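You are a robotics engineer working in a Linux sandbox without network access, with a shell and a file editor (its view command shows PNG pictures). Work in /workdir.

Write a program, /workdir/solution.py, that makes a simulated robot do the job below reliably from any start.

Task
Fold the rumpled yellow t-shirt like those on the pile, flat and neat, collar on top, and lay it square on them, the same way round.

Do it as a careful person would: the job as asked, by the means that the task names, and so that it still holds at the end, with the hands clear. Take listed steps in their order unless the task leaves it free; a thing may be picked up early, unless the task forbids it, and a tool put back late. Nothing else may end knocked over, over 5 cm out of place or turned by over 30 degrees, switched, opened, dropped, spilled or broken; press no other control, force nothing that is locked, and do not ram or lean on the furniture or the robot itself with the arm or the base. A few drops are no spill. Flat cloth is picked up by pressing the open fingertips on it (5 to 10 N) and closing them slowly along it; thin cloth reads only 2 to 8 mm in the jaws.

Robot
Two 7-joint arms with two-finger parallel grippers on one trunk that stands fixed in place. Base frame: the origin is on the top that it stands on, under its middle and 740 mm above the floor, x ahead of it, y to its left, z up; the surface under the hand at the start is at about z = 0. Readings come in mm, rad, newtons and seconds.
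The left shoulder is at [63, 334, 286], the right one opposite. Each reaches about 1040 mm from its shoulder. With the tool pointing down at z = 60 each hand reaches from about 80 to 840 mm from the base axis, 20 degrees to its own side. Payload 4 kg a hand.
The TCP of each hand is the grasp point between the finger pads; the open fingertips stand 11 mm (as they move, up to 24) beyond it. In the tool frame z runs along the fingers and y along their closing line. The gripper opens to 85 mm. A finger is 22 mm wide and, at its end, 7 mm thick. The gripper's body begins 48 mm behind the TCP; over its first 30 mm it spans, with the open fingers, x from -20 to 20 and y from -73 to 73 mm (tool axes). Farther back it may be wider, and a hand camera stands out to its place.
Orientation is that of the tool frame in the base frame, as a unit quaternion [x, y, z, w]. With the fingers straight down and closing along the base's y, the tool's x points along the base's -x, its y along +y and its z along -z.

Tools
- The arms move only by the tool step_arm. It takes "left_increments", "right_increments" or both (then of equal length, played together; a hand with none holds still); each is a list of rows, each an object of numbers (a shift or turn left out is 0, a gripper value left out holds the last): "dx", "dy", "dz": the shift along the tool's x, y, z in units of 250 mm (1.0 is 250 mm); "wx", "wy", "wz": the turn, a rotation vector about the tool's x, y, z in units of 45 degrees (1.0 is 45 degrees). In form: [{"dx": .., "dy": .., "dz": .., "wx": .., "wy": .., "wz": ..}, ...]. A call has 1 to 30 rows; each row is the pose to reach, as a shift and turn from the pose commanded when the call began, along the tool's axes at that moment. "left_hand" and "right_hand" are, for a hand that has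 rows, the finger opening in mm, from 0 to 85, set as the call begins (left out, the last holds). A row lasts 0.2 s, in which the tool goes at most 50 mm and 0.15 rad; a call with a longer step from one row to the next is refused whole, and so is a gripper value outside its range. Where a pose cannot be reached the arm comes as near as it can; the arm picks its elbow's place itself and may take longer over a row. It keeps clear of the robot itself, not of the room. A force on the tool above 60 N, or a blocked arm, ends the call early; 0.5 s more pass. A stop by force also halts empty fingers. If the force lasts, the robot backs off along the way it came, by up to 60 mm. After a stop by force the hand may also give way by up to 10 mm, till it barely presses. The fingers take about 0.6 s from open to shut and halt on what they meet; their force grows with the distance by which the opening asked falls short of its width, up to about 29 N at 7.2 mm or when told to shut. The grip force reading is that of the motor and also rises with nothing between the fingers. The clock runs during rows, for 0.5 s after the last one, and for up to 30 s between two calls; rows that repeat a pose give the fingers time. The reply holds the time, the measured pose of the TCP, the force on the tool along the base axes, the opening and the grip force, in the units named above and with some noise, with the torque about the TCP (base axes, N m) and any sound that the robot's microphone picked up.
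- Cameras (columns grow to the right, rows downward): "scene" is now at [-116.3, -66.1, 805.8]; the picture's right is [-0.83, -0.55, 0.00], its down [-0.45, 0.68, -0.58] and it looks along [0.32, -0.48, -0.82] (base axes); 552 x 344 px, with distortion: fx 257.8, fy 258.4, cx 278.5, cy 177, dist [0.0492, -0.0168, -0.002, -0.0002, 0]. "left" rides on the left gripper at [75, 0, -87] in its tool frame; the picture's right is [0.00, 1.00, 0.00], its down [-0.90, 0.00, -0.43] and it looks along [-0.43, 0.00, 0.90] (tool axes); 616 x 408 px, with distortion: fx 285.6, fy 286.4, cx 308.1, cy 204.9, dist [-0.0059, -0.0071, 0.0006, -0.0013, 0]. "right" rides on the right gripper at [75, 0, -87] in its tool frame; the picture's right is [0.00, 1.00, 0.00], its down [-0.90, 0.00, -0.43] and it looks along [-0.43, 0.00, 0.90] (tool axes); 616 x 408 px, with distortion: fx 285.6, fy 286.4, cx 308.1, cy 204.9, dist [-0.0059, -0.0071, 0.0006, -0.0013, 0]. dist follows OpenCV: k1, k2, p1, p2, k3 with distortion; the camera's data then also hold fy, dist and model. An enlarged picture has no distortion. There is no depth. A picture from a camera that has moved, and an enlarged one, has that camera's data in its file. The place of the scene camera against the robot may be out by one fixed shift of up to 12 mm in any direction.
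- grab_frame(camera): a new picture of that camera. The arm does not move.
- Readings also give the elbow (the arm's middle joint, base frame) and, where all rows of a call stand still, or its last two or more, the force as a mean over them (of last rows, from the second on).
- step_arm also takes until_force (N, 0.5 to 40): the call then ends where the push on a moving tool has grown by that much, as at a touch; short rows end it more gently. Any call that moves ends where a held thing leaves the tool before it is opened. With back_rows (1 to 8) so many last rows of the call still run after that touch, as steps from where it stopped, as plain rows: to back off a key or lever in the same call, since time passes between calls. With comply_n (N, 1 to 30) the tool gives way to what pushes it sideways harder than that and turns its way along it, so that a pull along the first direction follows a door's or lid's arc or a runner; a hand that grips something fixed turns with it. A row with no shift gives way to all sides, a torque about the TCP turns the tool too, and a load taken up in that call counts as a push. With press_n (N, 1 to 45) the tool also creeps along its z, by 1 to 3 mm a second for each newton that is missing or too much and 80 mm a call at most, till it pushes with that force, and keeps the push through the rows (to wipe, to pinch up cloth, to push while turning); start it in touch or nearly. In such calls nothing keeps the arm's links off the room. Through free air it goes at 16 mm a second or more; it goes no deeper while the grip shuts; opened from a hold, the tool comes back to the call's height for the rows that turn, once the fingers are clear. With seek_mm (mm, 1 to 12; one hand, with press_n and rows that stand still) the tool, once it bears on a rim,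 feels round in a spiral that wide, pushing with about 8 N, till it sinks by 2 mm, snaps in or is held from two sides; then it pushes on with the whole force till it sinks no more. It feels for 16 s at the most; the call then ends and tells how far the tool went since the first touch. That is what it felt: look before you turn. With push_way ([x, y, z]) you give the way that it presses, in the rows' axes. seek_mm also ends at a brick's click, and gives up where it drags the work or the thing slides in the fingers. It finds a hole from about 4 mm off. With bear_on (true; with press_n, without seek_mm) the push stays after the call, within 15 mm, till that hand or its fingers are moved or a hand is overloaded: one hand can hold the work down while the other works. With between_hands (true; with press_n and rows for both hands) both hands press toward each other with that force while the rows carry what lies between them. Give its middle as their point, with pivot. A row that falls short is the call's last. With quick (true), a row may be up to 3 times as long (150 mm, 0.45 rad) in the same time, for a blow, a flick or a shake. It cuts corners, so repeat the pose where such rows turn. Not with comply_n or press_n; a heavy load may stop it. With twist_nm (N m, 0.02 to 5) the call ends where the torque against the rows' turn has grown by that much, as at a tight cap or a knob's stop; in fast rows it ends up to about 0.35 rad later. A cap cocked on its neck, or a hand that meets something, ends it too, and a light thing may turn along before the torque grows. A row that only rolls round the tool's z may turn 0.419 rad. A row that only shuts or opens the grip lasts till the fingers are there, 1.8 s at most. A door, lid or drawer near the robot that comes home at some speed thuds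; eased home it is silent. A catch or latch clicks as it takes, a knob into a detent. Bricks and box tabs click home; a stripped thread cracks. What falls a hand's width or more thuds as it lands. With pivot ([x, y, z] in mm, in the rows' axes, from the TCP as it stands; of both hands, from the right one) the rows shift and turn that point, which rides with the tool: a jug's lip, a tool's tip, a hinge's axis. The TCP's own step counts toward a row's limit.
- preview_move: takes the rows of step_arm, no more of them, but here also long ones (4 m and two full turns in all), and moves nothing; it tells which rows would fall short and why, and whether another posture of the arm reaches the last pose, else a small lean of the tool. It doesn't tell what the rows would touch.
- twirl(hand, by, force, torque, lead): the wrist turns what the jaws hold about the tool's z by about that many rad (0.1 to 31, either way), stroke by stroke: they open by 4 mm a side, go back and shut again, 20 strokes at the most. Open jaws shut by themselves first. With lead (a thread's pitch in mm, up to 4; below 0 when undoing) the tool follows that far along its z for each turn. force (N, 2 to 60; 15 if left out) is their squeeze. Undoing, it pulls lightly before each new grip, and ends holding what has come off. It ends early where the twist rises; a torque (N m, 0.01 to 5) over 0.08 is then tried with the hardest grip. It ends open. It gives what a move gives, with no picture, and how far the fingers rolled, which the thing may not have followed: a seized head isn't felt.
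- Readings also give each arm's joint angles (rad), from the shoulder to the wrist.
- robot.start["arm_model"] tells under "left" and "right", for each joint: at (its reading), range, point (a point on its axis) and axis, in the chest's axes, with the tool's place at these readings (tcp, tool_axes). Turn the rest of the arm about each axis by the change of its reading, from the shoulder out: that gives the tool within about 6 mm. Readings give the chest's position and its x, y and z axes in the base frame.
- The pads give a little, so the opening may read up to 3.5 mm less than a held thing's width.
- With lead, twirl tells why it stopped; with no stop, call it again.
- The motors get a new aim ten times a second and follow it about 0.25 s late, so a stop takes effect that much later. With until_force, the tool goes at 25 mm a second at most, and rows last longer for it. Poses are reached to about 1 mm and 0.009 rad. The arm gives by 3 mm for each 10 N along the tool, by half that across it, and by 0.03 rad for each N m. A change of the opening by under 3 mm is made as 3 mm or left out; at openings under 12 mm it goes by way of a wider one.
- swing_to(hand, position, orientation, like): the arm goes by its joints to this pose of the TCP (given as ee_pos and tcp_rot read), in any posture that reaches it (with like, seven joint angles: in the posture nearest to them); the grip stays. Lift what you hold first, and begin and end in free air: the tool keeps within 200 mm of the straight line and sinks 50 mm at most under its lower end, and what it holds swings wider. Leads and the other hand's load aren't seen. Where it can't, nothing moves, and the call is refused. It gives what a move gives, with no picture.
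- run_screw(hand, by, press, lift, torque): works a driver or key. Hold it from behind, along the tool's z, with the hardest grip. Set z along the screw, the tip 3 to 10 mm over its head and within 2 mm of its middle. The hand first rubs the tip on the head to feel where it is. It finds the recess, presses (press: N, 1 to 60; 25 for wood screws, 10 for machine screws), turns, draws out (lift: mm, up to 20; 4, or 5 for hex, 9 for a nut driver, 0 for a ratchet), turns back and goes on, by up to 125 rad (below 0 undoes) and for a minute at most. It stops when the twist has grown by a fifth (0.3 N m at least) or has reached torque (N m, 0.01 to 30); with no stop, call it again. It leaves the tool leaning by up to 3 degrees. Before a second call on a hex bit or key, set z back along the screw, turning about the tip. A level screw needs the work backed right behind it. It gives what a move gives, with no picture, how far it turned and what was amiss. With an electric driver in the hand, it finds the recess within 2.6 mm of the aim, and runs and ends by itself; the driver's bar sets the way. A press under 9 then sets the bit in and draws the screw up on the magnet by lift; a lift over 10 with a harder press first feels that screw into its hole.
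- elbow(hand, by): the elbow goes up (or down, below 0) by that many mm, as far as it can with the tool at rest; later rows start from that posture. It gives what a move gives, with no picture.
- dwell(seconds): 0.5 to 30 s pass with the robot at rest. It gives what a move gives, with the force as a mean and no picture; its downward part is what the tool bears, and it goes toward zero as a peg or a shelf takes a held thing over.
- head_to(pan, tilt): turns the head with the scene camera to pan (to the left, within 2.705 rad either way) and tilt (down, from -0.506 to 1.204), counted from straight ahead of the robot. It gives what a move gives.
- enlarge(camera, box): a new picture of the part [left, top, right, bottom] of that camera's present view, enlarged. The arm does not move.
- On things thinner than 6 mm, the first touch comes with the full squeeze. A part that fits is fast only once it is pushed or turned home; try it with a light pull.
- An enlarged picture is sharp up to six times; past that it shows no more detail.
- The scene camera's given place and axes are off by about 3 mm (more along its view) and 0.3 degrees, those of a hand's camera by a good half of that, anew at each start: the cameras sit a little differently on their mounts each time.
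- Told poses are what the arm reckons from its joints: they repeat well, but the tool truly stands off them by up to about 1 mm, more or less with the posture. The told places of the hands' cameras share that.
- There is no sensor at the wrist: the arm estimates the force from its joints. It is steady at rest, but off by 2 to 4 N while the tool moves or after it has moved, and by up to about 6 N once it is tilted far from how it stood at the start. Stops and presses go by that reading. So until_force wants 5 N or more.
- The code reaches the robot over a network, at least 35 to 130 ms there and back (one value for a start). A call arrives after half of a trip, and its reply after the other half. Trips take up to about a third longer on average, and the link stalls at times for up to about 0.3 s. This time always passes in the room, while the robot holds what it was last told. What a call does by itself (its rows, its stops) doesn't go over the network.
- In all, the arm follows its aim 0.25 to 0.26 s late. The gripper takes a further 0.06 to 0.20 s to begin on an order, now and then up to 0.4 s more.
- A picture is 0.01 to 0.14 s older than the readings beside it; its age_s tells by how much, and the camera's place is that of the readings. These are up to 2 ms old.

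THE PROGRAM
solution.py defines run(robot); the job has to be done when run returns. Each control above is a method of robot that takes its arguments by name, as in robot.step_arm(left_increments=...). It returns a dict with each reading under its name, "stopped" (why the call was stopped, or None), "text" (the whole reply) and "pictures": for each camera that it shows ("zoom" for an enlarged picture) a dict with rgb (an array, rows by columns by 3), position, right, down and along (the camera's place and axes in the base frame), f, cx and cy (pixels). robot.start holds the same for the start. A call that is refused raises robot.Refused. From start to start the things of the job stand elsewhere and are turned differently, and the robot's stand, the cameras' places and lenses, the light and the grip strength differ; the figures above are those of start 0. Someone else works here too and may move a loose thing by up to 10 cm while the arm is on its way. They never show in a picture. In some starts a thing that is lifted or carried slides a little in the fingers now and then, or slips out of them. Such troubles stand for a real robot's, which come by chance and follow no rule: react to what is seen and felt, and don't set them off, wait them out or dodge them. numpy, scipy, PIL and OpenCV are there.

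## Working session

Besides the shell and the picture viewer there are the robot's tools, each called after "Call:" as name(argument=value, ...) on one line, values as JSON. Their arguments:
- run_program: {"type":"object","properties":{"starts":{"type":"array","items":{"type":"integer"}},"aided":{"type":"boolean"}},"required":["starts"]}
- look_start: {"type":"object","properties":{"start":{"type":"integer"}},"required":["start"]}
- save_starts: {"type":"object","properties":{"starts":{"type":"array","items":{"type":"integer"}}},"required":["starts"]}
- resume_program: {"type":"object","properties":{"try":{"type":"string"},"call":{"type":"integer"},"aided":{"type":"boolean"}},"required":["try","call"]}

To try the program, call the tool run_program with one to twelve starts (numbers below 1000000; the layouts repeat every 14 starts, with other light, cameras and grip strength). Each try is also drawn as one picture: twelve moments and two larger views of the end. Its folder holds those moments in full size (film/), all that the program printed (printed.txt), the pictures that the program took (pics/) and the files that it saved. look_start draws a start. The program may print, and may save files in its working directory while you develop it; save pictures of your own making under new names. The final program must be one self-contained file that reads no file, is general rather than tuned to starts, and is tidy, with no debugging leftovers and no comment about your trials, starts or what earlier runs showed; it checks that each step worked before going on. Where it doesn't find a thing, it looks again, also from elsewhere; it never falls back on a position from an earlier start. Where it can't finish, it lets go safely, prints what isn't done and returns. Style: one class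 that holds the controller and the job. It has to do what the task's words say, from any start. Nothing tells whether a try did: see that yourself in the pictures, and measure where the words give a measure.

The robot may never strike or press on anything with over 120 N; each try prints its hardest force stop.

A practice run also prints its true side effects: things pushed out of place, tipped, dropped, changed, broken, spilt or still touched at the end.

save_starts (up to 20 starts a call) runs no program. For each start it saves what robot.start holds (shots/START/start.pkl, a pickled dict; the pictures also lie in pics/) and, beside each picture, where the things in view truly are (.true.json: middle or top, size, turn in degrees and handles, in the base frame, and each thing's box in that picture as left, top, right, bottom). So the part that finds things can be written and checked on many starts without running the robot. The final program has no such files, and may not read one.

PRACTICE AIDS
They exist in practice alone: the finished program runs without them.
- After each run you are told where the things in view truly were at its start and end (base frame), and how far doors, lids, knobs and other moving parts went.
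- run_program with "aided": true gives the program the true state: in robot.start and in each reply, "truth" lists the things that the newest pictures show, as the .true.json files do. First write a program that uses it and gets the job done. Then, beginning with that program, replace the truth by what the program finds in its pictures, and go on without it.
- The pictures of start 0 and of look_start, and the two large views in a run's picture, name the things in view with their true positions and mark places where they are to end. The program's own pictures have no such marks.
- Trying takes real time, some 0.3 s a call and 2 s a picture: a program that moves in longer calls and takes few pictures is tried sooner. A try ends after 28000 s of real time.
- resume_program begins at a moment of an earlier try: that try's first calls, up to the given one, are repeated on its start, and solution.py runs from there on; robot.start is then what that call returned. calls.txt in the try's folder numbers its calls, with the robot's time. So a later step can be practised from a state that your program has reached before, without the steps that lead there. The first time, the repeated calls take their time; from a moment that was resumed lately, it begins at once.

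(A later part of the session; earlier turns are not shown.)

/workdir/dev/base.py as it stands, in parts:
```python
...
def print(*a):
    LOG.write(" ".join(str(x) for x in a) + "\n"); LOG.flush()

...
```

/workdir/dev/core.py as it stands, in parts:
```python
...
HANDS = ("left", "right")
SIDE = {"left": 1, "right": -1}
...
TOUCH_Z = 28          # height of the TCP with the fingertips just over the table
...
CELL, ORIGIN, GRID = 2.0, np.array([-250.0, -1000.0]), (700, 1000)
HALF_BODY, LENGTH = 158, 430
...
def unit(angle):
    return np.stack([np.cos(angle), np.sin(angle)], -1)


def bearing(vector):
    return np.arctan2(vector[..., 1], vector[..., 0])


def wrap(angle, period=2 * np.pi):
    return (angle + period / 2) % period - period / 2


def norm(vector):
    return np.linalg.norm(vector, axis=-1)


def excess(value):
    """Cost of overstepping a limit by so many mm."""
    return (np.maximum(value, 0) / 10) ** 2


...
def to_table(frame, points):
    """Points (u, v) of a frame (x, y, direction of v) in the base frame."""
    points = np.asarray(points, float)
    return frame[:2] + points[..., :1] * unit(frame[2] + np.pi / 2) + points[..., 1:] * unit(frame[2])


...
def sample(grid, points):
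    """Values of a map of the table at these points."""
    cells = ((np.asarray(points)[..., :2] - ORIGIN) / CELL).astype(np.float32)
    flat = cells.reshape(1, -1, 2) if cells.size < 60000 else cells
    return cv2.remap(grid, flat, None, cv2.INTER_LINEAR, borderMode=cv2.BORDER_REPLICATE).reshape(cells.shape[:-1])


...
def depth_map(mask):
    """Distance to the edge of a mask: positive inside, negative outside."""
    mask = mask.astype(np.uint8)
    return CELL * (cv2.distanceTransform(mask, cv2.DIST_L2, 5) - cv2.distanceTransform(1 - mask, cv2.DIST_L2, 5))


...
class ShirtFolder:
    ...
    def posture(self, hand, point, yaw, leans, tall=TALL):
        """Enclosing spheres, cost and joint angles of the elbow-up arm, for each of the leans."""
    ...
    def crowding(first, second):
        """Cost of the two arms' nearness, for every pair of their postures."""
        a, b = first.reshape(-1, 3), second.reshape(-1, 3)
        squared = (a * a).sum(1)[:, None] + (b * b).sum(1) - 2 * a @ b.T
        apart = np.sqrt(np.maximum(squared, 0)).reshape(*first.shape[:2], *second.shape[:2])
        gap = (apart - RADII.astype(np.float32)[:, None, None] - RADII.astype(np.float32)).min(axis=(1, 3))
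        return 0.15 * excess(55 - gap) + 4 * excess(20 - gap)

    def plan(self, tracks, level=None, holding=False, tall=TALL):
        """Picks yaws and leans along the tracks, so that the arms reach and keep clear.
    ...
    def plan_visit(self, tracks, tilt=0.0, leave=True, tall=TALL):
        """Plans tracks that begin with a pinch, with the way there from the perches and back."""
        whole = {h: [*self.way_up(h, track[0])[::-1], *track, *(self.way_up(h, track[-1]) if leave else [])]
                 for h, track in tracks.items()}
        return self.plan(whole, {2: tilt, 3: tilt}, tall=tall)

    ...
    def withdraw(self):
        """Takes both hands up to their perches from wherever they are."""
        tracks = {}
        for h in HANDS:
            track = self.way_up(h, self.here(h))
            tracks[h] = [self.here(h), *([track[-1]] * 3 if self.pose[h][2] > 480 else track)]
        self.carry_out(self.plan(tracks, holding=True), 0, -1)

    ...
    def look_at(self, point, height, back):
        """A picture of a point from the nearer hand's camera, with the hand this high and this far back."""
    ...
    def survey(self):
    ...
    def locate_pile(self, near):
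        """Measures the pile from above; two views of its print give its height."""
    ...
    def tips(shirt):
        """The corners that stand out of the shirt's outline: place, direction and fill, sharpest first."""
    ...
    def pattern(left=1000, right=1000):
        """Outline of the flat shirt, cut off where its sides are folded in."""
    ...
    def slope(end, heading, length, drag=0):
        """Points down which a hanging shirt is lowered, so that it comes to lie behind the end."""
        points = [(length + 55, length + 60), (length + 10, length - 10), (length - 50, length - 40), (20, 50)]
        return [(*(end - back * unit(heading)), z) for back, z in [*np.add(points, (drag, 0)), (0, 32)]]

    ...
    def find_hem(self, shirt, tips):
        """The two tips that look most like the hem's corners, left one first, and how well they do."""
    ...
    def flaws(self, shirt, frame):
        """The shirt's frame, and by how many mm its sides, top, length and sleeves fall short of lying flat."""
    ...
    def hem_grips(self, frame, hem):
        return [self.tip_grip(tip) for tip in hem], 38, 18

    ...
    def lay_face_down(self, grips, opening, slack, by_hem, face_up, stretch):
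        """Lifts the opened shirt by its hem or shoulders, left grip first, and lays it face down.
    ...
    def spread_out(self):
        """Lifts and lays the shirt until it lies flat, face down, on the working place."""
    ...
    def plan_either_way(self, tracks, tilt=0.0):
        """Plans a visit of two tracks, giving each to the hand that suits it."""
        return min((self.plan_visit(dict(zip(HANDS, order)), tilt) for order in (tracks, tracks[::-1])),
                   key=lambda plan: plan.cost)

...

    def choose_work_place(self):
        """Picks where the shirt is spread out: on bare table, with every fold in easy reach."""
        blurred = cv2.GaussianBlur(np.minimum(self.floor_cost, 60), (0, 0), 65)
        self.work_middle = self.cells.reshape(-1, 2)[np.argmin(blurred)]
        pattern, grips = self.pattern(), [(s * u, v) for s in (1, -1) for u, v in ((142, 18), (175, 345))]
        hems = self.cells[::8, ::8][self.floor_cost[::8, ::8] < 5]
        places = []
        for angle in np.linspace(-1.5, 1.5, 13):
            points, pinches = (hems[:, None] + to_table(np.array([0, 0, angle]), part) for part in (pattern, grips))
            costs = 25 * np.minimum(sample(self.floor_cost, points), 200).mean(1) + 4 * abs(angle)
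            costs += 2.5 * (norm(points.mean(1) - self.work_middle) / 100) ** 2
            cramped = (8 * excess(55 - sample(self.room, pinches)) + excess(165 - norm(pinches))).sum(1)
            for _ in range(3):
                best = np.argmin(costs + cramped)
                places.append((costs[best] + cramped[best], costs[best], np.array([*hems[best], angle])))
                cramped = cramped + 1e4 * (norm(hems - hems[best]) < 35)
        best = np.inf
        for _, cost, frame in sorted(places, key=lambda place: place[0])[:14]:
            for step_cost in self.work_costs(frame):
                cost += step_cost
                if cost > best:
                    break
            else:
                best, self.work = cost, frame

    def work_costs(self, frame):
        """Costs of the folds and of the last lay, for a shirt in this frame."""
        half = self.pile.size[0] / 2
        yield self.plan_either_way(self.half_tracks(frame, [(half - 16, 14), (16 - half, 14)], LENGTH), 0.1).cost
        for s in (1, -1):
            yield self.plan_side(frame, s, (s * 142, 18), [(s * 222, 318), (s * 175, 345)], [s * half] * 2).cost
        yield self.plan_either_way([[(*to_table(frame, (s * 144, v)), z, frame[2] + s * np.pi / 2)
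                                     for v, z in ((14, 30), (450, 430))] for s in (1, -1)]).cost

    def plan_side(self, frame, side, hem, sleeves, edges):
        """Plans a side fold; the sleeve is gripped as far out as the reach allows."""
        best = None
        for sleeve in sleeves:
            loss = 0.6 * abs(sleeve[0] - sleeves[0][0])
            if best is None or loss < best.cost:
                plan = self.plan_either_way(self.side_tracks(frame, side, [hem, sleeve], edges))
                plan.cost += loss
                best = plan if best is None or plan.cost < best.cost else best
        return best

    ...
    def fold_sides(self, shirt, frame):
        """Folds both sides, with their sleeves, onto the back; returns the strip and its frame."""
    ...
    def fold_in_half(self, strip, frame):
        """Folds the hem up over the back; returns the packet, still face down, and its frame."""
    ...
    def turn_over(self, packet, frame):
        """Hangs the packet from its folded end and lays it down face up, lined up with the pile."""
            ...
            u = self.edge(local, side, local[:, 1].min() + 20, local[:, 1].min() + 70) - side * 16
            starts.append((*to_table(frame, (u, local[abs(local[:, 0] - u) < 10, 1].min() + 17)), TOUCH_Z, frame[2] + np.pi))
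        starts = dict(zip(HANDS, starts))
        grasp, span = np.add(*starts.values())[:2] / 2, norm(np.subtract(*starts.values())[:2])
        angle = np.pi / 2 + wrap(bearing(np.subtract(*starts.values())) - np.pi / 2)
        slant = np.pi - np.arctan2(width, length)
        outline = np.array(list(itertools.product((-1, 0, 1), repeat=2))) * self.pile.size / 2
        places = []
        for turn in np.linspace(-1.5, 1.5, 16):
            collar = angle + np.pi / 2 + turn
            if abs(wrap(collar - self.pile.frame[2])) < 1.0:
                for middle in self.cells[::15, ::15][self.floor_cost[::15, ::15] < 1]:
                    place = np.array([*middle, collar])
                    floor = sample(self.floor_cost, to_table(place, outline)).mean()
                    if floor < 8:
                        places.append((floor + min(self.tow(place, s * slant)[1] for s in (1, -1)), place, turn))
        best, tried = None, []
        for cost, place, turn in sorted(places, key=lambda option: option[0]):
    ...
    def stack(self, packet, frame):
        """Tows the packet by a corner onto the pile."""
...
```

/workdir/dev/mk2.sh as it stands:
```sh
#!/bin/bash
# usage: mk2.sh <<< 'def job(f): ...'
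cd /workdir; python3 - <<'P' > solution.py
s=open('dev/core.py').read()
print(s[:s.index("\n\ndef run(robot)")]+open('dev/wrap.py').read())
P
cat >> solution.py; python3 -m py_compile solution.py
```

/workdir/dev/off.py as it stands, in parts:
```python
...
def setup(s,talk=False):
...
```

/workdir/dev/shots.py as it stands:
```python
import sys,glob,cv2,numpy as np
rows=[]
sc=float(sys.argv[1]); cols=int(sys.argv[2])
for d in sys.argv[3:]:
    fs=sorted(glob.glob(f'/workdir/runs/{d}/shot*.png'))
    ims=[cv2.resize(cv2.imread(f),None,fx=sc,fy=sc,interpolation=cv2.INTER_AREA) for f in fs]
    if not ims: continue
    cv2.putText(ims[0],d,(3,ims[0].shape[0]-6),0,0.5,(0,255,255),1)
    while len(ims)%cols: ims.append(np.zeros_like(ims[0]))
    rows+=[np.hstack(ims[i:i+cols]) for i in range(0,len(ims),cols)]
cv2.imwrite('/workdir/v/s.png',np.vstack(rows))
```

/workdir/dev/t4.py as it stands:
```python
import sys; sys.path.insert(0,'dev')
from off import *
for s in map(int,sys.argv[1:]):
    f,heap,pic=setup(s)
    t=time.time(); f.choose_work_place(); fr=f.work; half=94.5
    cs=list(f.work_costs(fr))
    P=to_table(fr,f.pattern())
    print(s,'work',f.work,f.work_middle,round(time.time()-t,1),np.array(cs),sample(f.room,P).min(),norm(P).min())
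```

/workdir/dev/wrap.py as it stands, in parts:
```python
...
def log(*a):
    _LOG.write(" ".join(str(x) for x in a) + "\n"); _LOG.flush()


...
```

```bash
cd /workdir; cat > dev/smoke.py <<'E'
import sys; sys.path.insert(0,'dev')
from off import *
class Kin:
    class Refused(Exception): pass
    def __init__(s,start):
        s.start=start; s.r=dict(start); s.r['stopped']=None; s.r['text']=''; s.n=0
    def out(s): s.n+=1; return dict(s.r)
    def dwell(s,**k): return s.out()
    def swing_to(s,hand,position,orientation,like):
        s.r[hand+'_ee_pos']=position; s.r[hand+'_tcp_rot']=orientation; return s.out()
    def step_arm(s,**k):
        for h in HANDS:
            rows=k.get(h+'_increments')
            if not rows: continue
            assert 1<=len(rows)<=30
            a=np.array([[r[c] for c in ('dx','dy','dz','wx','wy','wz')] for r in rows])*([250]*3+[np.pi/4]*3)
            b=np.vstack([np.zeros(6),a]); q=3 if k.get('quick') else 1
            assert norm(np.diff(b[:,:3],axis=0)).max()<=50*q,'long row'
            R=Rotation.from_rotvec(b[:,3:]); assert (R[:-1].inv()*R[1:]).magnitude().max()<=0.15*q,'turn row'
            T=Rotation.from_quat(s.r[h+'_tcp_rot'])
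            s.r[h+'_ee_pos']=(np.array(s.r[h+'_ee_pos'])+T.apply(a[-1,:3])).tolist(); s.r[h+'_tcp_rot']=(T*R[-1]).as_quat().tolist()
            if h+'_hand' in k: s.r[h+'_width']=max(k[h+'_hand'],3); s.r[h+'_gripper_force']=25 if k[h+'_hand']<1 else 0
        return s.out()
def synth(f,poly,ink=0,emblem=None):
    mask=np.zeros(GRID[::-1],np.uint8); cv2.fillPoly(mask,[np.round((poly-ORIGIN)/CELL).astype(np.int32)],1)
    c=cv2.findContours(mask,cv2.RETR_EXTERNAL,cv2.CHAIN_APPROX_NONE)[0][0]; outline=ORIGIN+CELL*c[:,0]; box=cv2.minAreaRect(outline.astype(np.float32))
    return SimpleNamespace(mask=mask,outline=outline,area=mask.sum()*4,box=box,view=np.dstack([mask*200.]*3),middle=np.array(cv2.minEnclosingCircle(outline.astype(np.float32))[0]),squareness=mask.sum()*4/np.prod(box[1]),ink=ink,emblem=emblem,depth=depth_map(mask))
WORK={0:(294,-200,1.5),4:(214,-200,1.5),11:(278,216,-1.25),2:(230,24,0.5),7:(214,8,0.75)}
if __name__=='__main__':
  for s in map(int,sys.argv[1:]):
    f,heap,pic=setup(s); f.robot=Kin(f.robot.start); f.reply=f.robot.dwell()
    f.work=np.array(WORK[s],float); f.work_middle=to_table(f.work,(0,200)); f.withdraw()
    rect=np.array([(-1,-1),(1,-1),(1,1),(-1,1)])*[94.5,114.5]
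    seq=[lambda:synth(f,to_table(f.work,f.pattern()))]*4+[lambda:synth(f,to_table(f.work,f.pattern(94))),lambda:synth(f,to_table(f.work,f.pattern(94,94))),
         lambda:synth(f,to_table(f.work,rect+[0,315])),lambda:synth(f,to_table(np.array([*f.shirt_at,f.toward]),rect),3000,f.shirt_at)]
    f.find_shirt=lambda *a:seq.pop(0)()
    cp=f.check_packet
    def check(t): f.toward=t; return cp(t)
    f.check_packet=check
    fo=f.fold
    def fold(plan,o,w): print('  fold',w,round(plan.cost,1),list(plan.poses),round(time.time()-t0)); fo(plan,o,w)
    f.fold=fold
    t0=time.time()
    f.flat_enough=lambda fl,lift:(print('  flaws',fl),lift>=3)[1] or seq.insert(0,seq[0])
    f.find_shirt=lambda *a:seq[0]()
    sh=f.spread_out(); print(s,'spread',round(time.time()-t0),f.robot.n)
    seq=seq[-4:]; f.find_shirt=lambda *a:seq.pop(0)()
    strip=f.fold_sides(*sh); p=f.turn_over(*f.fold_in_half(*strip)); print('  packet at',p[1],'pile',f.pile.frame); f.stack(*p); print(s,'done',round(time.time()-t0),f.robot.n)
E
(python3 dev/smoke.py 0 4 11 > v/a.txt 2>&1 &) ; python3 dev/smoke.py 2 7 > v/b.txt 2>&1; sleep 45; cat v/a.txt v/b.txt
```

```text
  flaws namespace(sides=np.float32(3.0625), top=np.float32(1.75), hem=np.float64(-0.37229782658023736), sleeves=np.float64(2.805139582737354))
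  flaws namespace(sides=np.float32(3.0625), top=np.float32(1.75), hem=np.float64(-0.37229782658023736), sleeves=np.float64(2.805139582737354))
0 spread 7 37
  fold the side 7.4 ['left', 'right'] 8
  fold the side 35.9 ['left', 'right'] 14
  fold the hem 8.7 ['left', 'right'] 16
Traceback (most recent call last):
  File "/workdir/dev/smoke.py", line 48, in <module>
    strip=f.fold_sides(*sh); p=f.turn_over(*f.fold_in_half(*strip)); print('  packet at',p[1],'pile',f.pile.frame); f.stack(*p); print(s,'done',round(time.time()-t0),f.robot.n)
                               ~~~~~~~~~~~^^^^^^^^^^^^^^^^^^^^^^^^^
  File "/workdir/dev/core.py", line 1048, in turn_over
    raise Trouble("there is no room to turn the shirt over")
core.Trouble: there is no room to turn the shirt over
  flaws namespace(sides=np.float32(2.415625), top=np.float32(1.875), hem=np.float64(-0.7010602384340828), sleeves=np.float64(2.303214874456444))
  flaws namespace(sides=np.float32(2.415625), top=np.float32(1.875), hem=np.float64(-0.7010602384340828), sleeves=np.float64(2.303214874456444))
2 spread 11 35
  fold the side 5.0 ['left', 'right'] 13
  fold the side 9.0 ['left', 'right'] 16
  fold the hem 21.3 ['left', 'right'] 16
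  fold the folded end 18.0 ['left', 'right'] 31
  packet at [290.   200.    -2.74] pile [685.   681.    -3.11]
  fold the corner 31.9 ['left'] 31
2 done 31 85
  flaws namespace(sides=np.float32(2.917442), top=np.float32(2.2414062), hem=np.float64(-0.44570444083895433), sleeves=np.float64(1.0684174726651179))
  flaws namespace(sides=np.float32(2.917442), top=np.float32(2.2414062), hem=np.float64(-0.44570444083895433), sleeves=np.float64(1.0684174726651179))
7 spread 4 35
  fold the side 4.6 ['left', 'right'] 4
  fold the side 6.7 ['left', 'right'] 5
  fold the hem 16.0 ['left', 'right'] 5
  fold the folded end 25.8 ['left', 'right'] 15
  packet at [200.   110.    -2.68] pile [635.   681.    -3.11]
  fold the corner 29.3 ['left'] 15
7 done 15 85
```

```bash
cd /workdir; python3 - <<'E'
s=open('dev/core.py').read()
s=s.replace("        for turn in np.linspace(-1.5, 1.5, 16):\n","        for turn in np.linspace(-0.25, np.pi + 0.25, 19) - angle:\n")
s=s.replace("""            costs += 2.5 * (norm(points.mean(1) - self.work_middle) / 100) ** 2
""","""            costs += 2.5 * (norm(points.mean(1) - self.work_middle) / 100) ** 2
            costs += 12 * abs(wrap(angle + np.pi - self.pile.frame[2]))
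""")
open('dev/core.py','w').write(s)
E
(python3 dev/t4.py 0 4 11 > v/a.txt 2>&1 &) ; python3 dev/smoke.py 0 4 11 2>&1 | grep -v flaws > v/b.txt ; sleep 15; cat v/a.txt v/b.txt
```

```text
0 spread 6 37
  fold the side 7.4 ['left', 'right'] 7
  fold the side 35.9 ['left', 'right'] 16
  fold the hem 8.7 ['left', 'right'] 17
  fold the folded end 55.8 ['left', 'right'] 35
  packet at [ 350.   -160.      1.73] pile [ 682.   -485.      1.63]
  fold the corner 27.0 ['right'] 35
0 done 35 87
there is no room to lay the shirt down; trying again
there is no room to lay the shirt down; trying again
there is no room to lay the shirt down; trying again
there is no room to lay the shirt down; trying again
there is no room to lay the shirt down; trying again
there is no room to lay the shirt down; trying again
there is no room to lay the shirt down; trying again
there is no room to lay the shirt down; trying again
there is no room to lay the shirt down; trying again
there is no room to lay the shirt down; trying again
there is no room to lay the shirt down; trying again
there is no room to lay the shirt down; trying again
there is no room to lay the shirt down; trying again
there is no room to lay the shirt down; trying again
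Traceback (most recent call last):
  File "/workdir/dev/smoke.py", line 46, in <module>
    sh=f.spread_out(); print(s,'spread',round(time.time()-t0),f.robot.n)
  File "/workdir/dev/core.py", line 836, in spread_out
    raise Trouble("the shirt would not lie flat")
core.Trouble: the shirt would not lie flat
```

```bash
cd /workdir; cat v/a.txt; cat dev/t2.py; cat > dev/t7.py <<'E'
import sys; sys.path.insert(0,'dev')
from smoke import *
s=4
f,heap,pic=setup(s); f.robot=Kin(f.robot.start); f.reply=f.robot.dwell()
f.work=np.array(WORK[s],float); f.work_middle=to_table(f.work,(0,200)); f.withdraw()
sh=synth(f,to_table(f.work,f.pattern()))
like,hem=f.find_hem(sh,f.tips(sh))
fl=f.finish_lay
def fin(plan,m):
    print(plan.cost)
    for i in range(len(plan.poses['left'])):
        o=[f.posture(h,plan.poses[h][i][:3],plan.poses[h][i][3],plan.poses[h][i][None,4:]) for h in HANDS]
        print(plan.poses['left'][i],plan.poses['right'][i],o[0][1],o[1][1],f.crowding(o[0][0],o[1][0]),o[0][2][0,6].round(1),o[1][2][0,6].round(1))
f.finish_lay=fin
f.lay_face_down(*f.hem_grips(f.work,hem),True,False,False)
E
python3 dev/t7.py
```

```text
import sys; sys.path.insert(0,'dev')
from off import *
def detail(f,p,tall=TALL):
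    hs=list(p.poses)
    for i in range(len(p.poses[hs[0]])):
        S=[];o=[]
        for h in hs:
            q=p.poses[h][i]; s,c,j=f.posture(h,q[:3],q[3],q[None,4:],tall); S.append(s); o.append(f"{h[0]} {q} c={c[0]:.1f} j={j[0]}")
        print('   ',i,*o,('crowd %.1f'%f.crowding(*S)[0,0]) if len(hs)>1 else '')
if __name__=='__main__':
    f,heap,pic=setup(0); half=94.5
    for fr in ([70,0,0],[90,0,0],[110,0,0]):
        fr=np.array(fr,float)
        p=f.plan_either_way(f.half_tracks(fr,[(half-16,14),(16-half,14)],LENGTH),0.1); print('half',fr,p.cost); detail(f,p)
351.85858964285086
[228.15 132.46 490.     0.77   0.     0.  ] [ 228.15 -133.46  490.      2.34    0.      0.  ] [0.] [0.] [[0.]] 1.5 -1.7
[184.74 197.78 490.     1.14   0.15   0.  ] [282.13 -49.66 490.     2.71   0.     0.  ] [0.07] [0.04] [[0.]] 1.0 -1.3
[166.42 221.84 490.     1.33   0.15   0.  ] [305.74   0.84 490.     2.9    0.     0.15] [0.81] [0.07] [[0.]] 0.8 -1.1
[148.09 245.91 490.     1.52   0.15   0.  ] [329.35  51.34 490.     3.09   0.     0.15] [10.46] [0.07] [[0.]] 0.6 -1.0
[136.07 263.21 490.     1.7    0.15   0.  ] [346.66 108.6  490.     3.28   0.15   0.15] [34.54] [0.14] [[0.]] 0.4 -0.9
[124.05 280.52 490.     1.89   0.     0.  ] [363.97 165.86 490.     3.46   0.15   0.3 ] [73.15] [0.34] [[0.]] 0.6 -0.7
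[120.36 293.84 490.     2.08   0.     0.  ] [372.95 227.1  490.     3.65   0.3    0.3 ] [96.95] [0.54] [[0.]] 0.5 -0.6
[116.67 307.15 490.     2.27   0.     0.  ] [381.92 288.35 490.     3.84   0.3    0.45] [125.] [0.88] [[0.]] 0.5 -0.4
[113.49 262.27 420.     2.27   0.     0.  ] [378.74 243.46 420.     3.84   0.15   0.3 ] [0.37] [0.34] [[0.]] -0.0 -0.4
[109.25 202.42 390.     2.27   0.     0.  ] [374.49 183.61 390.     3.84   0.15   0.15] [0.] [0.14] [[0.]] -0.3 -0.3
[104.15 130.6  322.     2.27   0.     0.  ] [369.4  111.79 322.     3.84   0.15   0.15] [0.] [0.35] [[0.]] -0.5 -0.3
[ 99.06  58.78 254.     2.27   0.     0.  ] [364.31  39.97 254.     3.84   0.15   0.  ] [0.] [0.3] [[0.]] -0.6 -0.3
[ 93.97 -13.04 186.     2.27  -0.15   0.  ] [359.21 -31.85 186.     3.84   0.15   0.  ] [0.07] [0.51] [[0.]] -0.4 -0.3
[ 88.87 -84.86 118.     2.27   0.     0.  ] [ 354.12 -103.67  118.      3.84    0.15    0.  ] [0.] [0.07] [[0.]] -0.6 -0.2
[  83.78 -156.68   50.      2.27    0.      0.  ] [ 349.03 -175.49   50.      3.84    0.      0.  ] [0.] [0.11] [[0.]] -0.6 0.2
[  82.37 -176.63   32.      2.27    0.     -0.15] [ 347.61 -195.44   32.      3.84    0.      0.  ] [0.07] [0.01] [[0.]] -0.6 0.3
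[  82.37 -176.63  112.      2.27    0.     -0.15] [ 347.61 -195.44  112.      3.84    0.      0.  ] [0.07] [0.01] [[0.]] -0.6 0.3
[  82.37 -176.63  206.5     2.27    0.     -0.15] [ 347.61 -195.44  206.5     3.84    0.      0.  ] [0.07] [0.01] [[0.]] -0.6 0.3
[  82.37 -176.63  301.      2.27    0.     -0.15] [ 347.61 -195.44  301.      3.84    0.      0.  ] [0.07] [0.01] [[0.01]] -0.6 0.3
[  82.37 -176.63  395.5     2.27    0.     -0.15] [ 347.61 -195.44  395.5     3.84    0.      0.  ] [0.07] [0.] [[0.]] -0.6 0.3
[  82.37 -176.63  490.      2.27    0.     -0.15] [ 347.61 -195.44  490.      3.84    0.      0.  ] [0.07] [0.] [[0.45]] -0.6 0.3
[ 77.64 -71.02 506.67   2.27   0.    -0.15] [ 309.02 -213.48  506.67    3.84    0.15    0.  ] [0.07] [0.07] [[0.]] -0.6 0.2
[ 72.92  34.58 523.33   2.27   0.    -0.15] [ 270.42 -231.52  523.33    3.84    0.15    0.  ] [0.07] [0.07] [[0.]] -0.6 0.2
[ 68.19 140.19 540.     2.27   0.    -0.3 ] [ 231.83 -249.55  540.      3.84    0.3     0.  ] [0.27] [0.27] [[0.]] -0.6 0.0
```

```bash
cd /workdir; python3 - <<'E'
s=open('dev/core.py').read()
old=s[s.index("        yield self.plan_either_way([[(*to_table(frame, (s * 144, v))"):s.index("    def plan_side")]
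new='''        yield self.plan_either_way([[(*p, frame[2] + s * np.pi / 2) for p in self.slope(
            to_table(frame, (s * 135, 14)), frame[2] + np.pi, LENGTH)[::-1]] for s in (1, -1)]).cost

'''
s=s.replace(old,new)
s=s.replace("(length + 55, length + 60)","(length + 40, length + 55)")
s=s.replace("key=lambda place: place[0])[:14]:\n            for step_cost","key=lambda place: place[0])[:18]:\n            for step_cost")
open('dev/core.py','w').write(s)
E
pkill -f t4.py; (python3 dev/t4.py 2 7 > v/a.txt 2>&1 &) ; python3 dev/t4.py 0 4 11; cat v/a.txt
```

```text
0 work [262.  200.   -1.5] [300.   6.] 97.3 [ 9.13 34.46 21.03 21.56] 1.5375 98.92389404346314
4 work [214.  184.   -1.5] [254.   2.] 73.5 [11.62 57.7  42.97 25.  ] -24.657074 68.73461437700061
11 work [310.  216.   -1.5] [350.  -2.] 91.4 [ 8.11  8.92  7.51 19.67] 40.34974 135.1262135883918
```

```bash
cd /workdir; sleep 20; cat v/a.txt; export OMP_NUM_THREADS=1 OPENBLAS_NUM_THREADS=1; sed -i 's/^WORK=.*/WORK={0:(262,200,-1.5),4:(214,184,-1.5),11:(310,216,-1.5),2:(230,24,0.5),7:(214,8,0.75)}/' dev/smoke.py; python3 dev/smoke.py 0 4 11 2>&1 | grep -v flaws | tail -30
```

```text
2 work [198.    8.    0.5] [396. 128.] 142.0 [20.59  6.14 27.14 26.55] 9.3125 177.597182466673
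7 work [198.   24.    0.5] [396. 138.] 129.3 [27.56  5.21  9.34 37.66] 29.954071 185.27490840209418
0 spread 3 37
  fold the side 33.3 ['left', 'right'] 5
  fold the side 17.5 ['left', 'right'] 6
  fold the hem 9.1 ['left', 'right'] 7
  fold the folded end 9.3 ['left', 'right'] 20
  packet at [ 290.   -100.      1.73] pile [ 682.   -485.      1.63]
  fold the corner 26.1 ['right'] 20
0 done 21 87
there is no room to lay the shirt down; trying again
there is no room to lay the shirt down; trying again
there is no room to lay the shirt down; trying again
there is no room to lay the shirt down; trying again
there is no room to lay the shirt down; trying again
there is no room to lay the shirt down; trying again
there is no room to lay the shirt down; trying again
there is no room to lay the shirt down; trying again
there is no room to lay the shirt down; trying again
there is no room to lay the shirt down; trying again
there is no room to lay the shirt down; trying again
there is no room to lay the shirt down; trying again
there is no room to lay the shirt down; trying again
there is no room to lay the shirt down; trying again
Traceback (most recent call last):
  File "/workdir/dev/smoke.py", line 46, in <module>
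    sh=f.spread_out(); print(s,'spread',round(time.time()-t0),f.robot.n)
  File "/workdir/dev/core.py", line 836, in spread_out
    raise Trouble("the shirt would not lie flat")
core.Trouble: the shirt would not lie flat
```

```bash
cd /workdir; export OMP_NUM_THREADS=1; python3 dev/t7.py | head -18
```

```text
369.3352014854104
[228.15 119.6  490.     3.93   0.     0.  ] [ 228.15 -150.6   490.      5.5     0.      0.  ] [0.] [0.01] [[0.]] -1.7 1.5
[282.65  39.39 488.75   3.56   0.     0.  ] [ 183.69 -212.03  488.75    5.13    0.15    0.  ] [0.05] [0.07] [[0.]] -1.3 1.0
[330.28 -58.29 487.5    3.18   0.    -0.15] [ 146.1  -256.    487.5     4.75    0.15    0.  ] [0.07] [12.58] [[0.]] -1.0 0.6
[ 347.7  -114.    486.88    2.99    0.15   -0.15] [ 133.71 -271.11  486.88    4.57    0.15    0.  ] [0.14] [45.86] [[0.]] -0.9 0.4
[ 365.11 -169.71  486.25    2.81    0.15   -0.3 ] [ 121.32 -286.22  486.25    4.38    0.      0.  ] [0.34] [75.36] [[0.]] -0.7 0.6
[ 374.06 -229.47  485.62    2.62    0.3    -0.3 ] [ 117.39 -297.28  485.62    4.19    0.      0.  ] [0.54] [97.51] [[0.]] -0.6 0.5
[ 383.   -289.23  485.      2.43    0.3    -0.45] [ 113.47 -308.34  485.      4.      0.      0.  ] [0.88] [122.99] [[0.]] -0.4 0.5
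[ 380.88 -259.31  420.      2.43    0.15   -0.3 ] [ 111.35 -278.42  420.      4.     -0.15    0.  ] [0.34] [4.43] [[0.]] -0.4 0.4
[ 376.63 -199.46  390.      2.43    0.15   -0.15] [ 107.11 -218.57  390.      4.     -0.15    0.  ] [0.14] [0.07] [[0.]] -0.3 -0.0
[ 371.54 -127.64  322.      2.43    0.15    0.  ] [ 102.01 -146.75  322.      4.     -0.15    0.  ] [0.11] [0.07] [[0.]] -0.3 -0.2
[366.45 -55.82 254.     2.43   0.15   0.  ] [ 96.92 -74.93 254.     4.    -0.15   0.  ] [0.17] [0.07] [[0.]] -0.3 -0.3
[361.36  16.   186.     2.43   0.15   0.  ] [ 91.83  -3.11 186.     4.    -0.15   0.  ] [0.07] [0.07] [[0.]] -0.3 -0.4
[356.26  87.82 118.     2.43   0.15   0.  ] [ 86.73  68.71 118.     4.     0.     0.  ] [0.95] [0.] [[0.]] -0.2 -0.6
[351.17 159.64  50.     2.43   0.     0.  ] [ 81.64 140.53  50.     4.     0.     0.  ] [0.02] [0.] [[0.]] 0.2 -0.7
[349.75 179.59  32.     2.43   0.     0.  ] [ 80.23 160.48  32.     4.     0.     0.  ] [0.08] [0.] [[0.]] 0.2 -0.7
[349.75 179.59 112.     2.43   0.     0.  ] [ 80.23 160.48 112.     4.     0.     0.  ] [0.08] [0.] [[0.]] 0.2 -0.7
[349.75 179.59 206.5    2.43   0.     0.  ] [ 80.23 160.48 206.5    4.     0.     0.15] [0.08] [0.07] [[0.]] 0.2 -0.7
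```

```bash
cd /workdir; export OMP_NUM_THREADS=1 OPENBLAS_NUM_THREADS=1; python3 - <<'E'
s=open('dev/core.py').read()
old=s[s.index("        yield self.plan_either_way([[(*p, frame[2] + s * np.pi / 2) for p in self.slope("):s.index("    def plan_side")]
s=s.replace(old,"\n")
s=s.replace('''        half = self.pile.size[0] / 2
        yield self.plan_either_way(self.half_tracks''','''        half = self.pile.size[0] / 2
        yield self.plan_visit({h: [(*p, frame[2] + s * np.pi / 2) for p in self.slope(
            to_table(frame, (s * 135, 14)), frame[2] + np.pi, LENGTH)[::-1]] for h, s in SIDE.items()}).cost
        yield self.plan_either_way(self.half_tracks''')
open('dev/core.py','w').write(s)
E
(python3 dev/t4.py 2 7 > v/a.txt 2>&1 &) ; python3 dev/t4.py 4 0 11; cat v/a.txt
```

```text
4 work [150.   200.    -1.25] [254.   2.] 22.4 [203.45  11.67 183.96  42.  ] -19.413668 47.581689192694995
0 work [198.   216.    -1.25] [300.   6.] 16.3 [28.46  8.8  37.73 12.18] 4.424879 98.09269219070694
11 work [246.   200.    -1.25] [350.  -2.] 22.9 [15.21 12.69  7.21  8.4 ] 45.082554 138.5330920784991
2 work [198.    8.    0.5] [396. 128.] 15.7 [26.55 20.59  6.14 27.14] 9.3125 177.597182466673
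7 work [198.   24.    0.5] [396. 138.] 14.8 [37.66 27.56  5.21  9.34] 29.954071 185.27490840209418
```

```bash
cd /workdir; export OMP_NUM_THREADS=1 OPENBLAS_NUM_THREADS=1; python3 - <<'E'
s=open('dev/core.py').read()
old=s[s.index("    def choose_work_place(self):"):s.index("    def work_costs")]
new='''    def choose_work_place(self):
        """Picks where the shirt is spread out: on bare table, with every fold in easy reach."""
        blurred = cv2.GaussianBlur(np.minimum(self.floor_cost, 60), (0, 0), 65)
        self.work_middle = self.cells.reshape(-1, 2)[np.argmin(blurred)]
        grips = [(s * u, v) for s in (1, -1) for u, v in ((142, 18), (175, 345))]
        hems = self.cells[::8, ::8][self.floor_cost[::8, ::8] < 5]
        places = []
        for angle in np.linspace(-1.5, 1.5, 13):
            pinches = hems[:, None] + to_table(np.array([0, 0, angle]), grips)
            costs = self.site_costs(hems, angle) + (8 * excess(55 - sample(self.room, pinches))
                                                    + excess(165 - norm(pinches))).sum(1)
            for _ in range(3):
                best = np.argmin(costs)
                places.append((costs[best], np.array([*hems[best], angle])))
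                costs = costs + 1e4 * (norm(hems - hems[best]) < 35)
        least = np.inf
        frames = [frame for _, frame in sorted(places, key=lambda place: place[0])[:18]]
        for _ in range(5):
            before = least
            for frame in frames:
                cost = self.site_costs(frame[None, :2], frame[2])[0]
                for step_cost in self.work_costs(frame):
                    cost += step_cost
                    if cost > least:
                        break
                else:
                    least, self.work = cost, frame
            if before - least < 8:
                return
            frames = self.work + np.r_[np.eye(3), -np.eye(3), [[1, 0, -1], [-1, 0, 1]]] * [14, 24, 0.06]

    def site_costs(self, hems, angle):
        """Costs of spreading the shirt out with its hem's middle at these places."""
        points = hems[:, None] + to_table(np.array([0, 0, angle]), self.pattern())
        return (25 * np.minimum(sample(self.floor_cost, points), 200).mean(1) + 4 * abs(angle)
                + 2.5 * (norm(points.mean(1) - self.work_middle) / 100) ** 2
                + 12 * abs(wrap(angle + np.pi - self.pile.frame[2])))

'''
s=s.replace(old,new)
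open('dev/core.py','w').write(s)
E
(python3 dev/t4.py 2 7 > v/a.txt 2>&1 &) ; python3 dev/t4.py 4 0 11; cat v/a.txt
```

```text
4 work [150.   248.    -1.25] [254.   2.] 67.6 [124.56  16.9  110.68  43.97] -17.14471 58.42267019042455
0 work [184.   216.    -1.19] [300.   6.] 57.1 [14.54  9.46 38.58 14.24] -4.640244 93.27011308987558
11 work [246.   224.    -1.25] [350.  -2.] 39.6 [14.53  9.46  6.58  8.52] 57.032356 146.1239267359889
2 work [184.     8.     0.56] [396. 128.] 48.7 [29.16 20.2   4.29  8.29] 30.25 160.1814980285703
7 work [184.   24.    0.5] [396. 138.] 23.0 [31.32 27.09  4.19  8.79] 26.347872 173.01965457194606
```

```bash
cd /workdir; export OMP_NUM_THREADS=1 OPENBLAS_NUM_THREADS=1; sed -i 's/^WORK=.*/WORK={0:(184,216,-1.19),4:(150,248,-1.25),11:(246,224,-1.25),2:(184,8,0.56),7:(184,24,0.5)}/' dev/smoke.py; python3 dev/smoke.py 4 2>&1 | grep -v flaws | tail -12
cat > dev/job25.py <<'E'
def job(f):
    global LIFTS
    LIFTS = 9
    rnd = np.random.default_rng(int(np.asarray(f.robot.start["pictures"]["scene"]["rgb"]).sum()))
    def hem_grips(frame, hem):
        v = "ABCD"[rnd.integers(4)]
        gap = hem[0].point - hem[1].point
        ang = bearing(gap) - np.pi / 2
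        grips = []
        for s, tip in zip((1, -1), hem):
            fr = np.array([*tip.point, ang])
            if v == "A": grips.append((*(tip.point - 19 * unit(tip.line)), TOUCH_Z, tip.line))
            if v == "B": grips.append((*(tip.point - 11 * unit(tip.line)), TOUCH_Z, tip.line))
            if v == "C": grips.append((*to_table(fr, (-s * 13, 8)), TOUCH_Z, ang + s * np.pi / 2))
            if v == "D": grips.append((*to_table(fr, (-s * 10, 9)), TOUCH_Z, ang + np.pi))
        f._drag = int(rnd.choice([0, 0, 70]))
        log("   VARIANT", v, "drag", f._drag, "span", round(norm(gap)))
        return grips, dict(A=38, B=32, C=34, D=32)[v], dict(A=18, B=16, C=22, D=5)[v]
    f.hem_grips = hem_grips
    f.drag = lambda: f._drag
    plain = f.flat_enough
    def flat_enough(flaws, lift):
        ok = plain(flaws, lift) or (lift >= 7 and flaws.top < 25 and flaws.sides < 25)
        log("   FLAT", lift, ok)
        return ok
    f.flat_enough = flat_enough
    f.withdraw(); f.survey(); f.choose_work_place()
    try:
        strip = f.fold_sides(*f.spread_out())
        packet = f.turn_over(*f.fold_in_half(*strip))
        f.locate_pile(f.pile.frame[:2])
        f.stack(*packet)
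        f.look_at(f.pile.frame[:2], 400, 130)
        f.look_at(f.pile.frame[:2], 300, 330)
        print("done")
    except Trouble as t:
        print("TROUBLE", t)
E
dev/mk2.sh < dev/job25.py
```

```text
4 spread 3 35
  fold the side 157.3 ['left', 'right'] 5
  fold the side 43.4 ['left', 'right'] 6
  fold the hem 17.0 ['left', 'right'] 6
  fold the folded end 10.7 ['left', 'right'] 19
  packet at [200.   -40.     1.52] pile [ 582.   -485.      1.63]
  fold the corner 24.9 ['right'] 19
4 done 19 85
```

Call:
run_program(starts=[0,1,2,3,4,5,6,7,8,9,11,13], aided=true)

```text
start 0: the program ran to its end; ended at 106 s after 40 calls; force stops 0; side effects: none; picture: runs/025_start0/film.png
truly, at the start (base frame, mm): yellow t-shirt middle [379.0, -457.0, 26.0], its own corners (two of the hem, then the upper outer ends) [[362.0, -449.0, 1.0], [391.0, -510.0, 1.0], [409.0, -547.0, 5.0], [321.0, -378.0, 1.0]], the middle of its top edge [369.0, -572.0, 1.0], 24% lying open; heart practice frame middle [681.0, -187.0, 25.0], turned 90.0 degrees; leaf practice frame middle [678.0, 139.0, 25.0], turned 90.0 degrees; folded yellow t-shirt middle [682.0, -485.0, 31.0], turned 1.0 degrees
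truly, at the end (base frame, mm): yellow t-shirt middle [265.0, 21.0, 12.0], its own corners (two of the hem, then the upper outer ends) [[220.0, -5.0, 1.0], [446.0, -95.0, 2.0], [438.0, -108.0, 12.0], [88.0, 163.0, 11.0]], the middle of its top edge [240.0, -13.0, 19.0], 38% lying open
an arm was held up; trying again
IndexError: index 1 is out of bounds for axis 0 with size 1

start 1: the program ran to its end; ended at 374 s after 148 calls; force stops 0; side effects: none; picture: runs/025_start1/film.png
truly, at the start (base frame, mm): yellow t-shirt middle [396.0, -374.0, 26.0], its own corners (two of the hem, then the upper outer ends) [[378.0, -368.0, 1.0], [414.0, -424.0, 1.0], [438.0, -460.0, 5.0], [327.0, -303.0, 1.0]], the middle of its top edge [401.0, -489.0, 1.0], 24% lying open; heart practice frame middle [681.0, -187.0, 25.0], turned 90.0 degrees; leaf practice frame middle [678.0, 139.0, 25.0], turned 90.0 degrees; folded yellow t-shirt middle [682.0, -485.0, 31.0], turned 1.0 degrees
truly, at the end (base frame, mm): yellow t-shirt middle [462.0, -34.0, 7.0], its own corners (two of the hem, then the upper outer ends) [[343.0, -13.0, 6.0], [520.0, 219.0, 11.0], [292.0, 65.0, 1.0], [532.0, -280.0, 9.0]], the middle of its top edge [392.0, -175.0, 2.0], 53% lying open
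something is in the way of the fingers; trying again
something is in the way of the fingers; trying again
something is in the way of the fingers; trying again
something is in the way of the fingers; trying again
something is in the way of the fingers; trying again
something is in the way of the fingers; trying again
TROUBLE the shirt would not lie flat

start 2: the program ran to its end; ended at 643 s after 252 calls; force stops 0; side effects: none; picture: runs/025_start2/film.png
truly, at the start (base frame, mm): yellow t-shirt middle [574.0, 393.0, 26.0], its own corners (two of the hem, then the upper outer ends) [[567.0, 375.0, 1.0], [625.0, 408.0, 1.0], [661.0, 430.0, 5.0], [500.0, 327.0, 1.0]], the middle of its top edge [689.0, 392.0, 1.0], 24% lying open; heart practice frame middle [387.0, 681.0, 25.0], turned 180.0 degrees; maple punch needle middle [581.0, -86.0, 11.0], turned 155.0 degrees; folded yellow t-shirt middle [685.0, 681.0, 31.0], turned 91.0 degrees; yarn ball middle [505.0, -252.0, 34.0], turned -150.0 degrees; folded yellow t-shirt middle [674.0, 689.0, 10.0], turned 89.0 degrees
truly, at the end (base frame, mm): yellow t-shirt middle [739.0, 685.0, 51.0], its own corners (two of the hem, then the upper outer ends) [[677.0, 559.0, 16.0], [655.0, 675.0, 55.0], [715.0, 708.0, 51.0], [737.0, 606.0, 62.0]], the middle of its top edge [632.0, 667.0, 43.0], 29% lying open
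done

start 3: the program ran to its end; ended at 524 s after 207 calls; force stops 0; side effects: none; picture: runs/025_start3/film.png
truly, at the start (base frame, mm): yellow t-shirt middle [583.0, 387.0, 26.0], its own corners (two of the hem, then the upper outer ends) [[577.0, 369.0, 1.0], [634.0, 405.0, 1.0], [669.0, 428.0, 5.0], [511.0, 319.0, 1.0]], the middle of its top edge [698.0, 391.0, 1.0], 24% lying open; maple punch needle middle [581.0, -86.0, 11.0], turned 155.0 degrees; heart practice frame middle [387.0, 681.0, 25.0], turned -180.0 degrees; yarn ball middle [505.0, -252.0, 34.0], turned -150.0 degrees
truly, at the end (base frame, mm): yellow t-shirt middle [443.0, 67.0, 9.0], its own corners (two of the hem, then the upper outer ends) [[471.0, -126.0, 11.0], [343.0, -53.0, 1.0], [230.0, 157.0, 9.0], [647.0, 140.0, 19.0]], the middle of its top edge [468.0, 245.0, 2.0], 69% lying open
there is no room to lay the shirt down; trying again
TROUBLE the shirt would not lie flat

start 4: the program ran to its end; ended at 387 s after 185 calls; force stops 0; side effects: none; picture: runs/025_start4/film.png
truly, at the start (base frame, mm): yellow t-shirt middle [324.0, -465.0, 26.0], its own corners (two of the hem, then the upper outer ends) [[307.0, -457.0, 1.0], [334.0, -518.0, 1.0], [352.0, -556.0, 5.0], [266.0, -385.0, 1.0]], the middle of its top edge [311.0, -580.0, 1.0], 24% lying open; heart practice frame middle [581.0, -187.0, 25.0], turned 90.0 degrees; leaf practice frame middle [578.0, 139.0, 25.0], turned 90.0 degrees; folded yellow t-shirt middle [582.0, -485.0, 31.0], turned 1.0 degrees; folded yellow t-shirt middle [589.0, -474.0, 10.0], turned -1.0 degrees
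truly, at the end (base frame, mm): yellow t-shirt middle [254.0, -35.0, 12.0], its own corners (two of the hem, then the upper outer ends) [[258.0, -315.0, 4.0], [281.0, -106.0, 1.0], [288.0, 194.0, 1.0], [283.0, -39.0, 6.0]], the middle of its top edge [210.0, 118.0, 7.0], 34% lying open
there is no room to lay the shirt down; trying again
there is no room to lay the shirt down; trying again
there is no room to lay the shirt down; trying again
there is no room to lay the shirt down; trying again
there is no room to lay the shirt down; trying again
there is no room to lay the shirt down; trying again
there is no room to lay the shirt down; trying again
there is no room to lay the shirt down; trying again
TROUBLE the shirt would not lie flat

start 5: the program ran to its end; ended at 485 s after 197 calls; force stops 0; side effects: none; picture: runs/025_start5/film.png
truly, at the start (base frame, mm): yellow t-shirt middle [610.0, 389.0, 26.0], its own corners (two of the hem, then the upper outer ends) [[601.0, 372.0, 1.0], [663.0, 398.0, 1.0], [701.0, 415.0, 5.0], [529.0, 332.0, 1.0]], the middle of its top edge [725.0, 374.0, 1.0], 24% lying open; heart practice frame middle [387.0, 681.0, 25.0], turned 180.0 degrees; maple punch needle middle [581.0, -86.0, 11.0], turned 155.0 degrees; yarn ball middle [505.0, -252.0, 34.0], turned -150.0 degrees; folded yellow t-shirt middle [685.0, 681.0, 31.0], turned 91.0 degrees
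truly, at the end (base frame, mm): yellow t-shirt middle [310.0, 303.0, 15.0], its own corners (two of the hem, then the upper outer ends) [[393.0, 398.0, 2.0], [405.0, 326.0, 2.0], [337.0, 180.0, 6.0], [96.0, 258.0, 4.0]], the middle of its top edge [308.0, 190.0, 31.0], 31% lying open; heart practice frame middle [387.0, 681.0, 25.0], turned 180.0 degrees; folded yellow t-shirt middle [685.0, 681.0, 31.0], turned 91.0 degrees
an arm was held up; trying again
TROUBLE an arm was held up

start 6: the program ran to its end; ended at 147 s after 59 calls; force stops 0; side effects: none; picture: runs/025_start6/film.png
truly, at the start (base frame, mm): yellow t-shirt middle [377.0, -485.0, 26.0], its own corners (two of the hem, then the upper outer ends) [[358.0, -486.0, 1.0], [412.0, -525.0, 1.0], [447.0, -549.0, 5.0], [287.0, -445.0, 1.0]], the middle of its top edge [424.0, -590.0, 1.0], 24% lying open; folded yellow t-shirt middle [682.0, -485.0, 31.0], turned 1.0 degrees; folded yellow t-shirt middle [689.0, -474.0, 10.0], turned -1.0 degrees; heart practice frame middle [681.0, -187.0, 25.0], turned 90.0 degrees; leaf practice frame middle [678.0, 139.0, 25.0], turned 90.0 degrees
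truly, at the end (base frame, mm): yellow t-shirt middle [316.0, -41.0, 12.0], its own corners (two of the hem, then the upper outer ends) [[380.0, -70.0, 38.0], [401.0, -168.0, 2.0], [526.0, -108.0, 1.0], [137.0, 135.0, 18.0]], the middle of its top edge [322.0, 5.0, 6.0], 49% lying open
an arm was held up; trying again
TROUBLE an arm was held up

start 7: the program ran to its end; ended at 680 s after 270 calls; force stops 0; side effects: none; picture: runs/025_start7/film.png
truly, at the start (base frame, mm): yellow t-shirt middle [597.0, 374.0, 26.0], its own corners (two of the hem, then the upper outer ends) [[593.0, 355.0, 1.0], [646.0, 396.0, 1.0], [679.0, 422.0, 5.0], [532.0, 299.0, 1.0]], the middle of its top edge [711.0, 388.0, 1.0], 24% lying open; heart practice frame middle [337.0, 681.0, 25.0], turned 180.0 degrees; maple punch needle middle [531.0, -86.0, 11.0], turned 155.0 degrees; yarn ball middle [455.0, -252.0, 34.0], turned -150.0 degrees; folded yellow t-shirt middle [635.0, 681.0, 31.0], turned 91.0 degrees; folded yellow t-shirt middle [624.0, 689.0, 10.0], turned 89.0 degrees
truly, at the end (base frame, mm): yellow t-shirt middle [670.0, 692.0, 55.0], its own corners (two of the hem, then the upper outer ends) [[585.0, 600.0, 53.0], [580.0, 703.0, 54.0], [611.0, 739.0, 63.0], [665.0, 581.0, 50.0]], the middle of its top edge [554.0, 693.0, 49.0], 28% lying open
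done

start 8: the program ran to its end; ended at 570 s after 232 calls; force stops 0; side effects: none; picture: runs/025_start8/film.png
truly, at the start (base frame, mm): yellow t-shirt middle [404.0, -424.0, 26.0], its own corners (two of the hem, then the upper outer ends) [[386.0, -417.0, 1.0], [420.0, -475.0, 1.0], [442.0, -511.0, 5.0], [339.0, -350.0, 1.0]], the middle of its top edge [404.0, -539.0, 1.0], 24% lying open; heart practice frame middle [681.0, -186.0, 25.0], turned 90.0 degrees; folded yellow t-shirt middle [682.0, -485.0, 31.0], turned 1.0 degrees; folded yellow t-shirt middle [689.0, -474.0, 10.0], turned -1.0 degrees; leaf practice frame middle [678.0, 140.0, 25.0], turned 90.0 degrees
truly, at the end (base frame, mm): yellow t-shirt middle [685.0, -529.0, 50.0], its own corners (two of the hem, then the upper outer ends) [[561.0, -473.0, 24.0], [692.0, -402.0, 56.0], [663.0, -530.0, 46.0], [591.0, -539.0, 66.0]], the middle of its top edge [695.0, -416.0, 59.0], 32% lying open; folded yellow t-shirt middle [682.0, -485.0, 31.0], turned 1.0 degrees
there is no room to lay the shirt down; trying again
there is no room to lay the shirt down; trying again
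TROUBLE an arm was held up

start 9: the program ran to its end; ended at 154 s after 62 calls; force stops 0; side effects: none; picture: runs/025_start9/film.png
truly, at the start (base frame, mm): yellow t-shirt middle [397.0, -469.0, 26.0], its own corners (two of the hem, then the upper outer ends) [[382.0, -458.0, 1.0], [400.0, -523.0, 1.0], [411.0, -563.0, 5.0], [353.0, -381.0, 1.0]], the middle of its top edge [368.0, -580.0, 1.0], 23% lying open; folded yellow t-shirt middle [682.0, -485.0, 31.0], turned 1.0 degrees; folded yellow t-shirt middle [689.0, -474.0, 10.0], turned -1.0 degrees; heart practice frame middle [681.0, -186.0, 25.0], turned 90.0 degrees
truly, at the end (base frame, mm): yellow t-shirt middle [281.0, 25.0, 13.0], its own corners (two of the hem, then the upper outer ends) [[359.0, 20.0, 31.0], [343.0, -162.0, 5.0], [453.0, -58.0, 10.0], [157.0, 99.0, 7.0]], the middle of its top edge [305.0, -4.0, 19.0], 38% lying open
an arm was held up; trying again
IndexError: index 1 is out of bounds for axis 0 with size 1

start 11: the program ran to its end; ended at 532 s after 201 calls; force stops 0; side effects: none; picture: runs/025_start11/film.png
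truly, at the start (base frame, mm): yellow t-shirt middle [505.0, -504.0, 26.0], its own corners (two of the hem, then the upper outer ends) [[487.0, -497.0, 1.0], [522.0, -554.0, 1.0], [544.0, -590.0, 5.0], [438.0, -431.0, 1.0]], the middle of its top edge [507.0, -619.0, 1.0], 24% lying open; folded yellow t-shirt middle [782.0, -584.0, 31.0], turned 1.0 degrees
truly, at the end (base frame, mm): yellow t-shirt middle [798.0, -621.0, 54.0], its own corners (two of the hem, then the upper outer ends) [[743.0, -520.0, 53.0], [802.0, -519.0, 57.0], [801.0, -601.0, 47.0], [796.0, -632.0, 46.0]], the middle of its top edge [807.0, -511.0, 61.0], 28% lying open
done

start 13: the program ran to its end; ended at 514 s after 199 calls; force stops 0; side effects: none; picture: runs/025_start13/film.png
truly, at the start (base frame, mm): yellow t-shirt middle [583.0, 379.0, 26.0], its own corners (two of the hem, then the upper outer ends) [[571.0, 364.0, 1.0], [636.0, 379.0, 1.0], [677.0, 389.0, 5.0], [493.0, 338.0, 1.0]], the middle of its top edge [692.0, 344.0, 1.0], 24% lying open; heart practice frame middle [387.0, 681.0, 25.0], turned 180.0 degrees; maple punch needle middle [581.0, -86.0, 11.0], turned 155.0 degrees; yarn ball middle [505.0, -252.0, 34.0], turned -150.0 degrees
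truly, at the end (base frame, mm): yellow t-shirt middle [475.0, 131.0, 7.0], its own corners (two of the hem, then the upper outer ends) [[413.0, -123.0, 2.0], [223.0, 112.0, 7.0], [427.0, 345.0, 1.0], [612.0, 48.0, 40.0]], the middle of its top edge [539.0, 183.0, 6.0], 78% lying open
TROUBLE the shirt would not lie flat
```

```bash
cd /workdir; rm -f v/s.png; python3 dev/shots.py 0.42 14 025_start{2,7,8,11,3,13,5,1,4}; grep -h END runs/025_*/log.txt
```

```text
END 884.4872758388519
END 1697.5499002933502
END 2792.3608541488647
END 2923.2995960712433
END 3118.7640676498413
END 2958.3511805534363
END 2325.2366585731506
END 3093.8100061416626
END 1387.5339579582214
END 3265.645716905594
END 2978.7601103782654
END 1248.2999348640442
```

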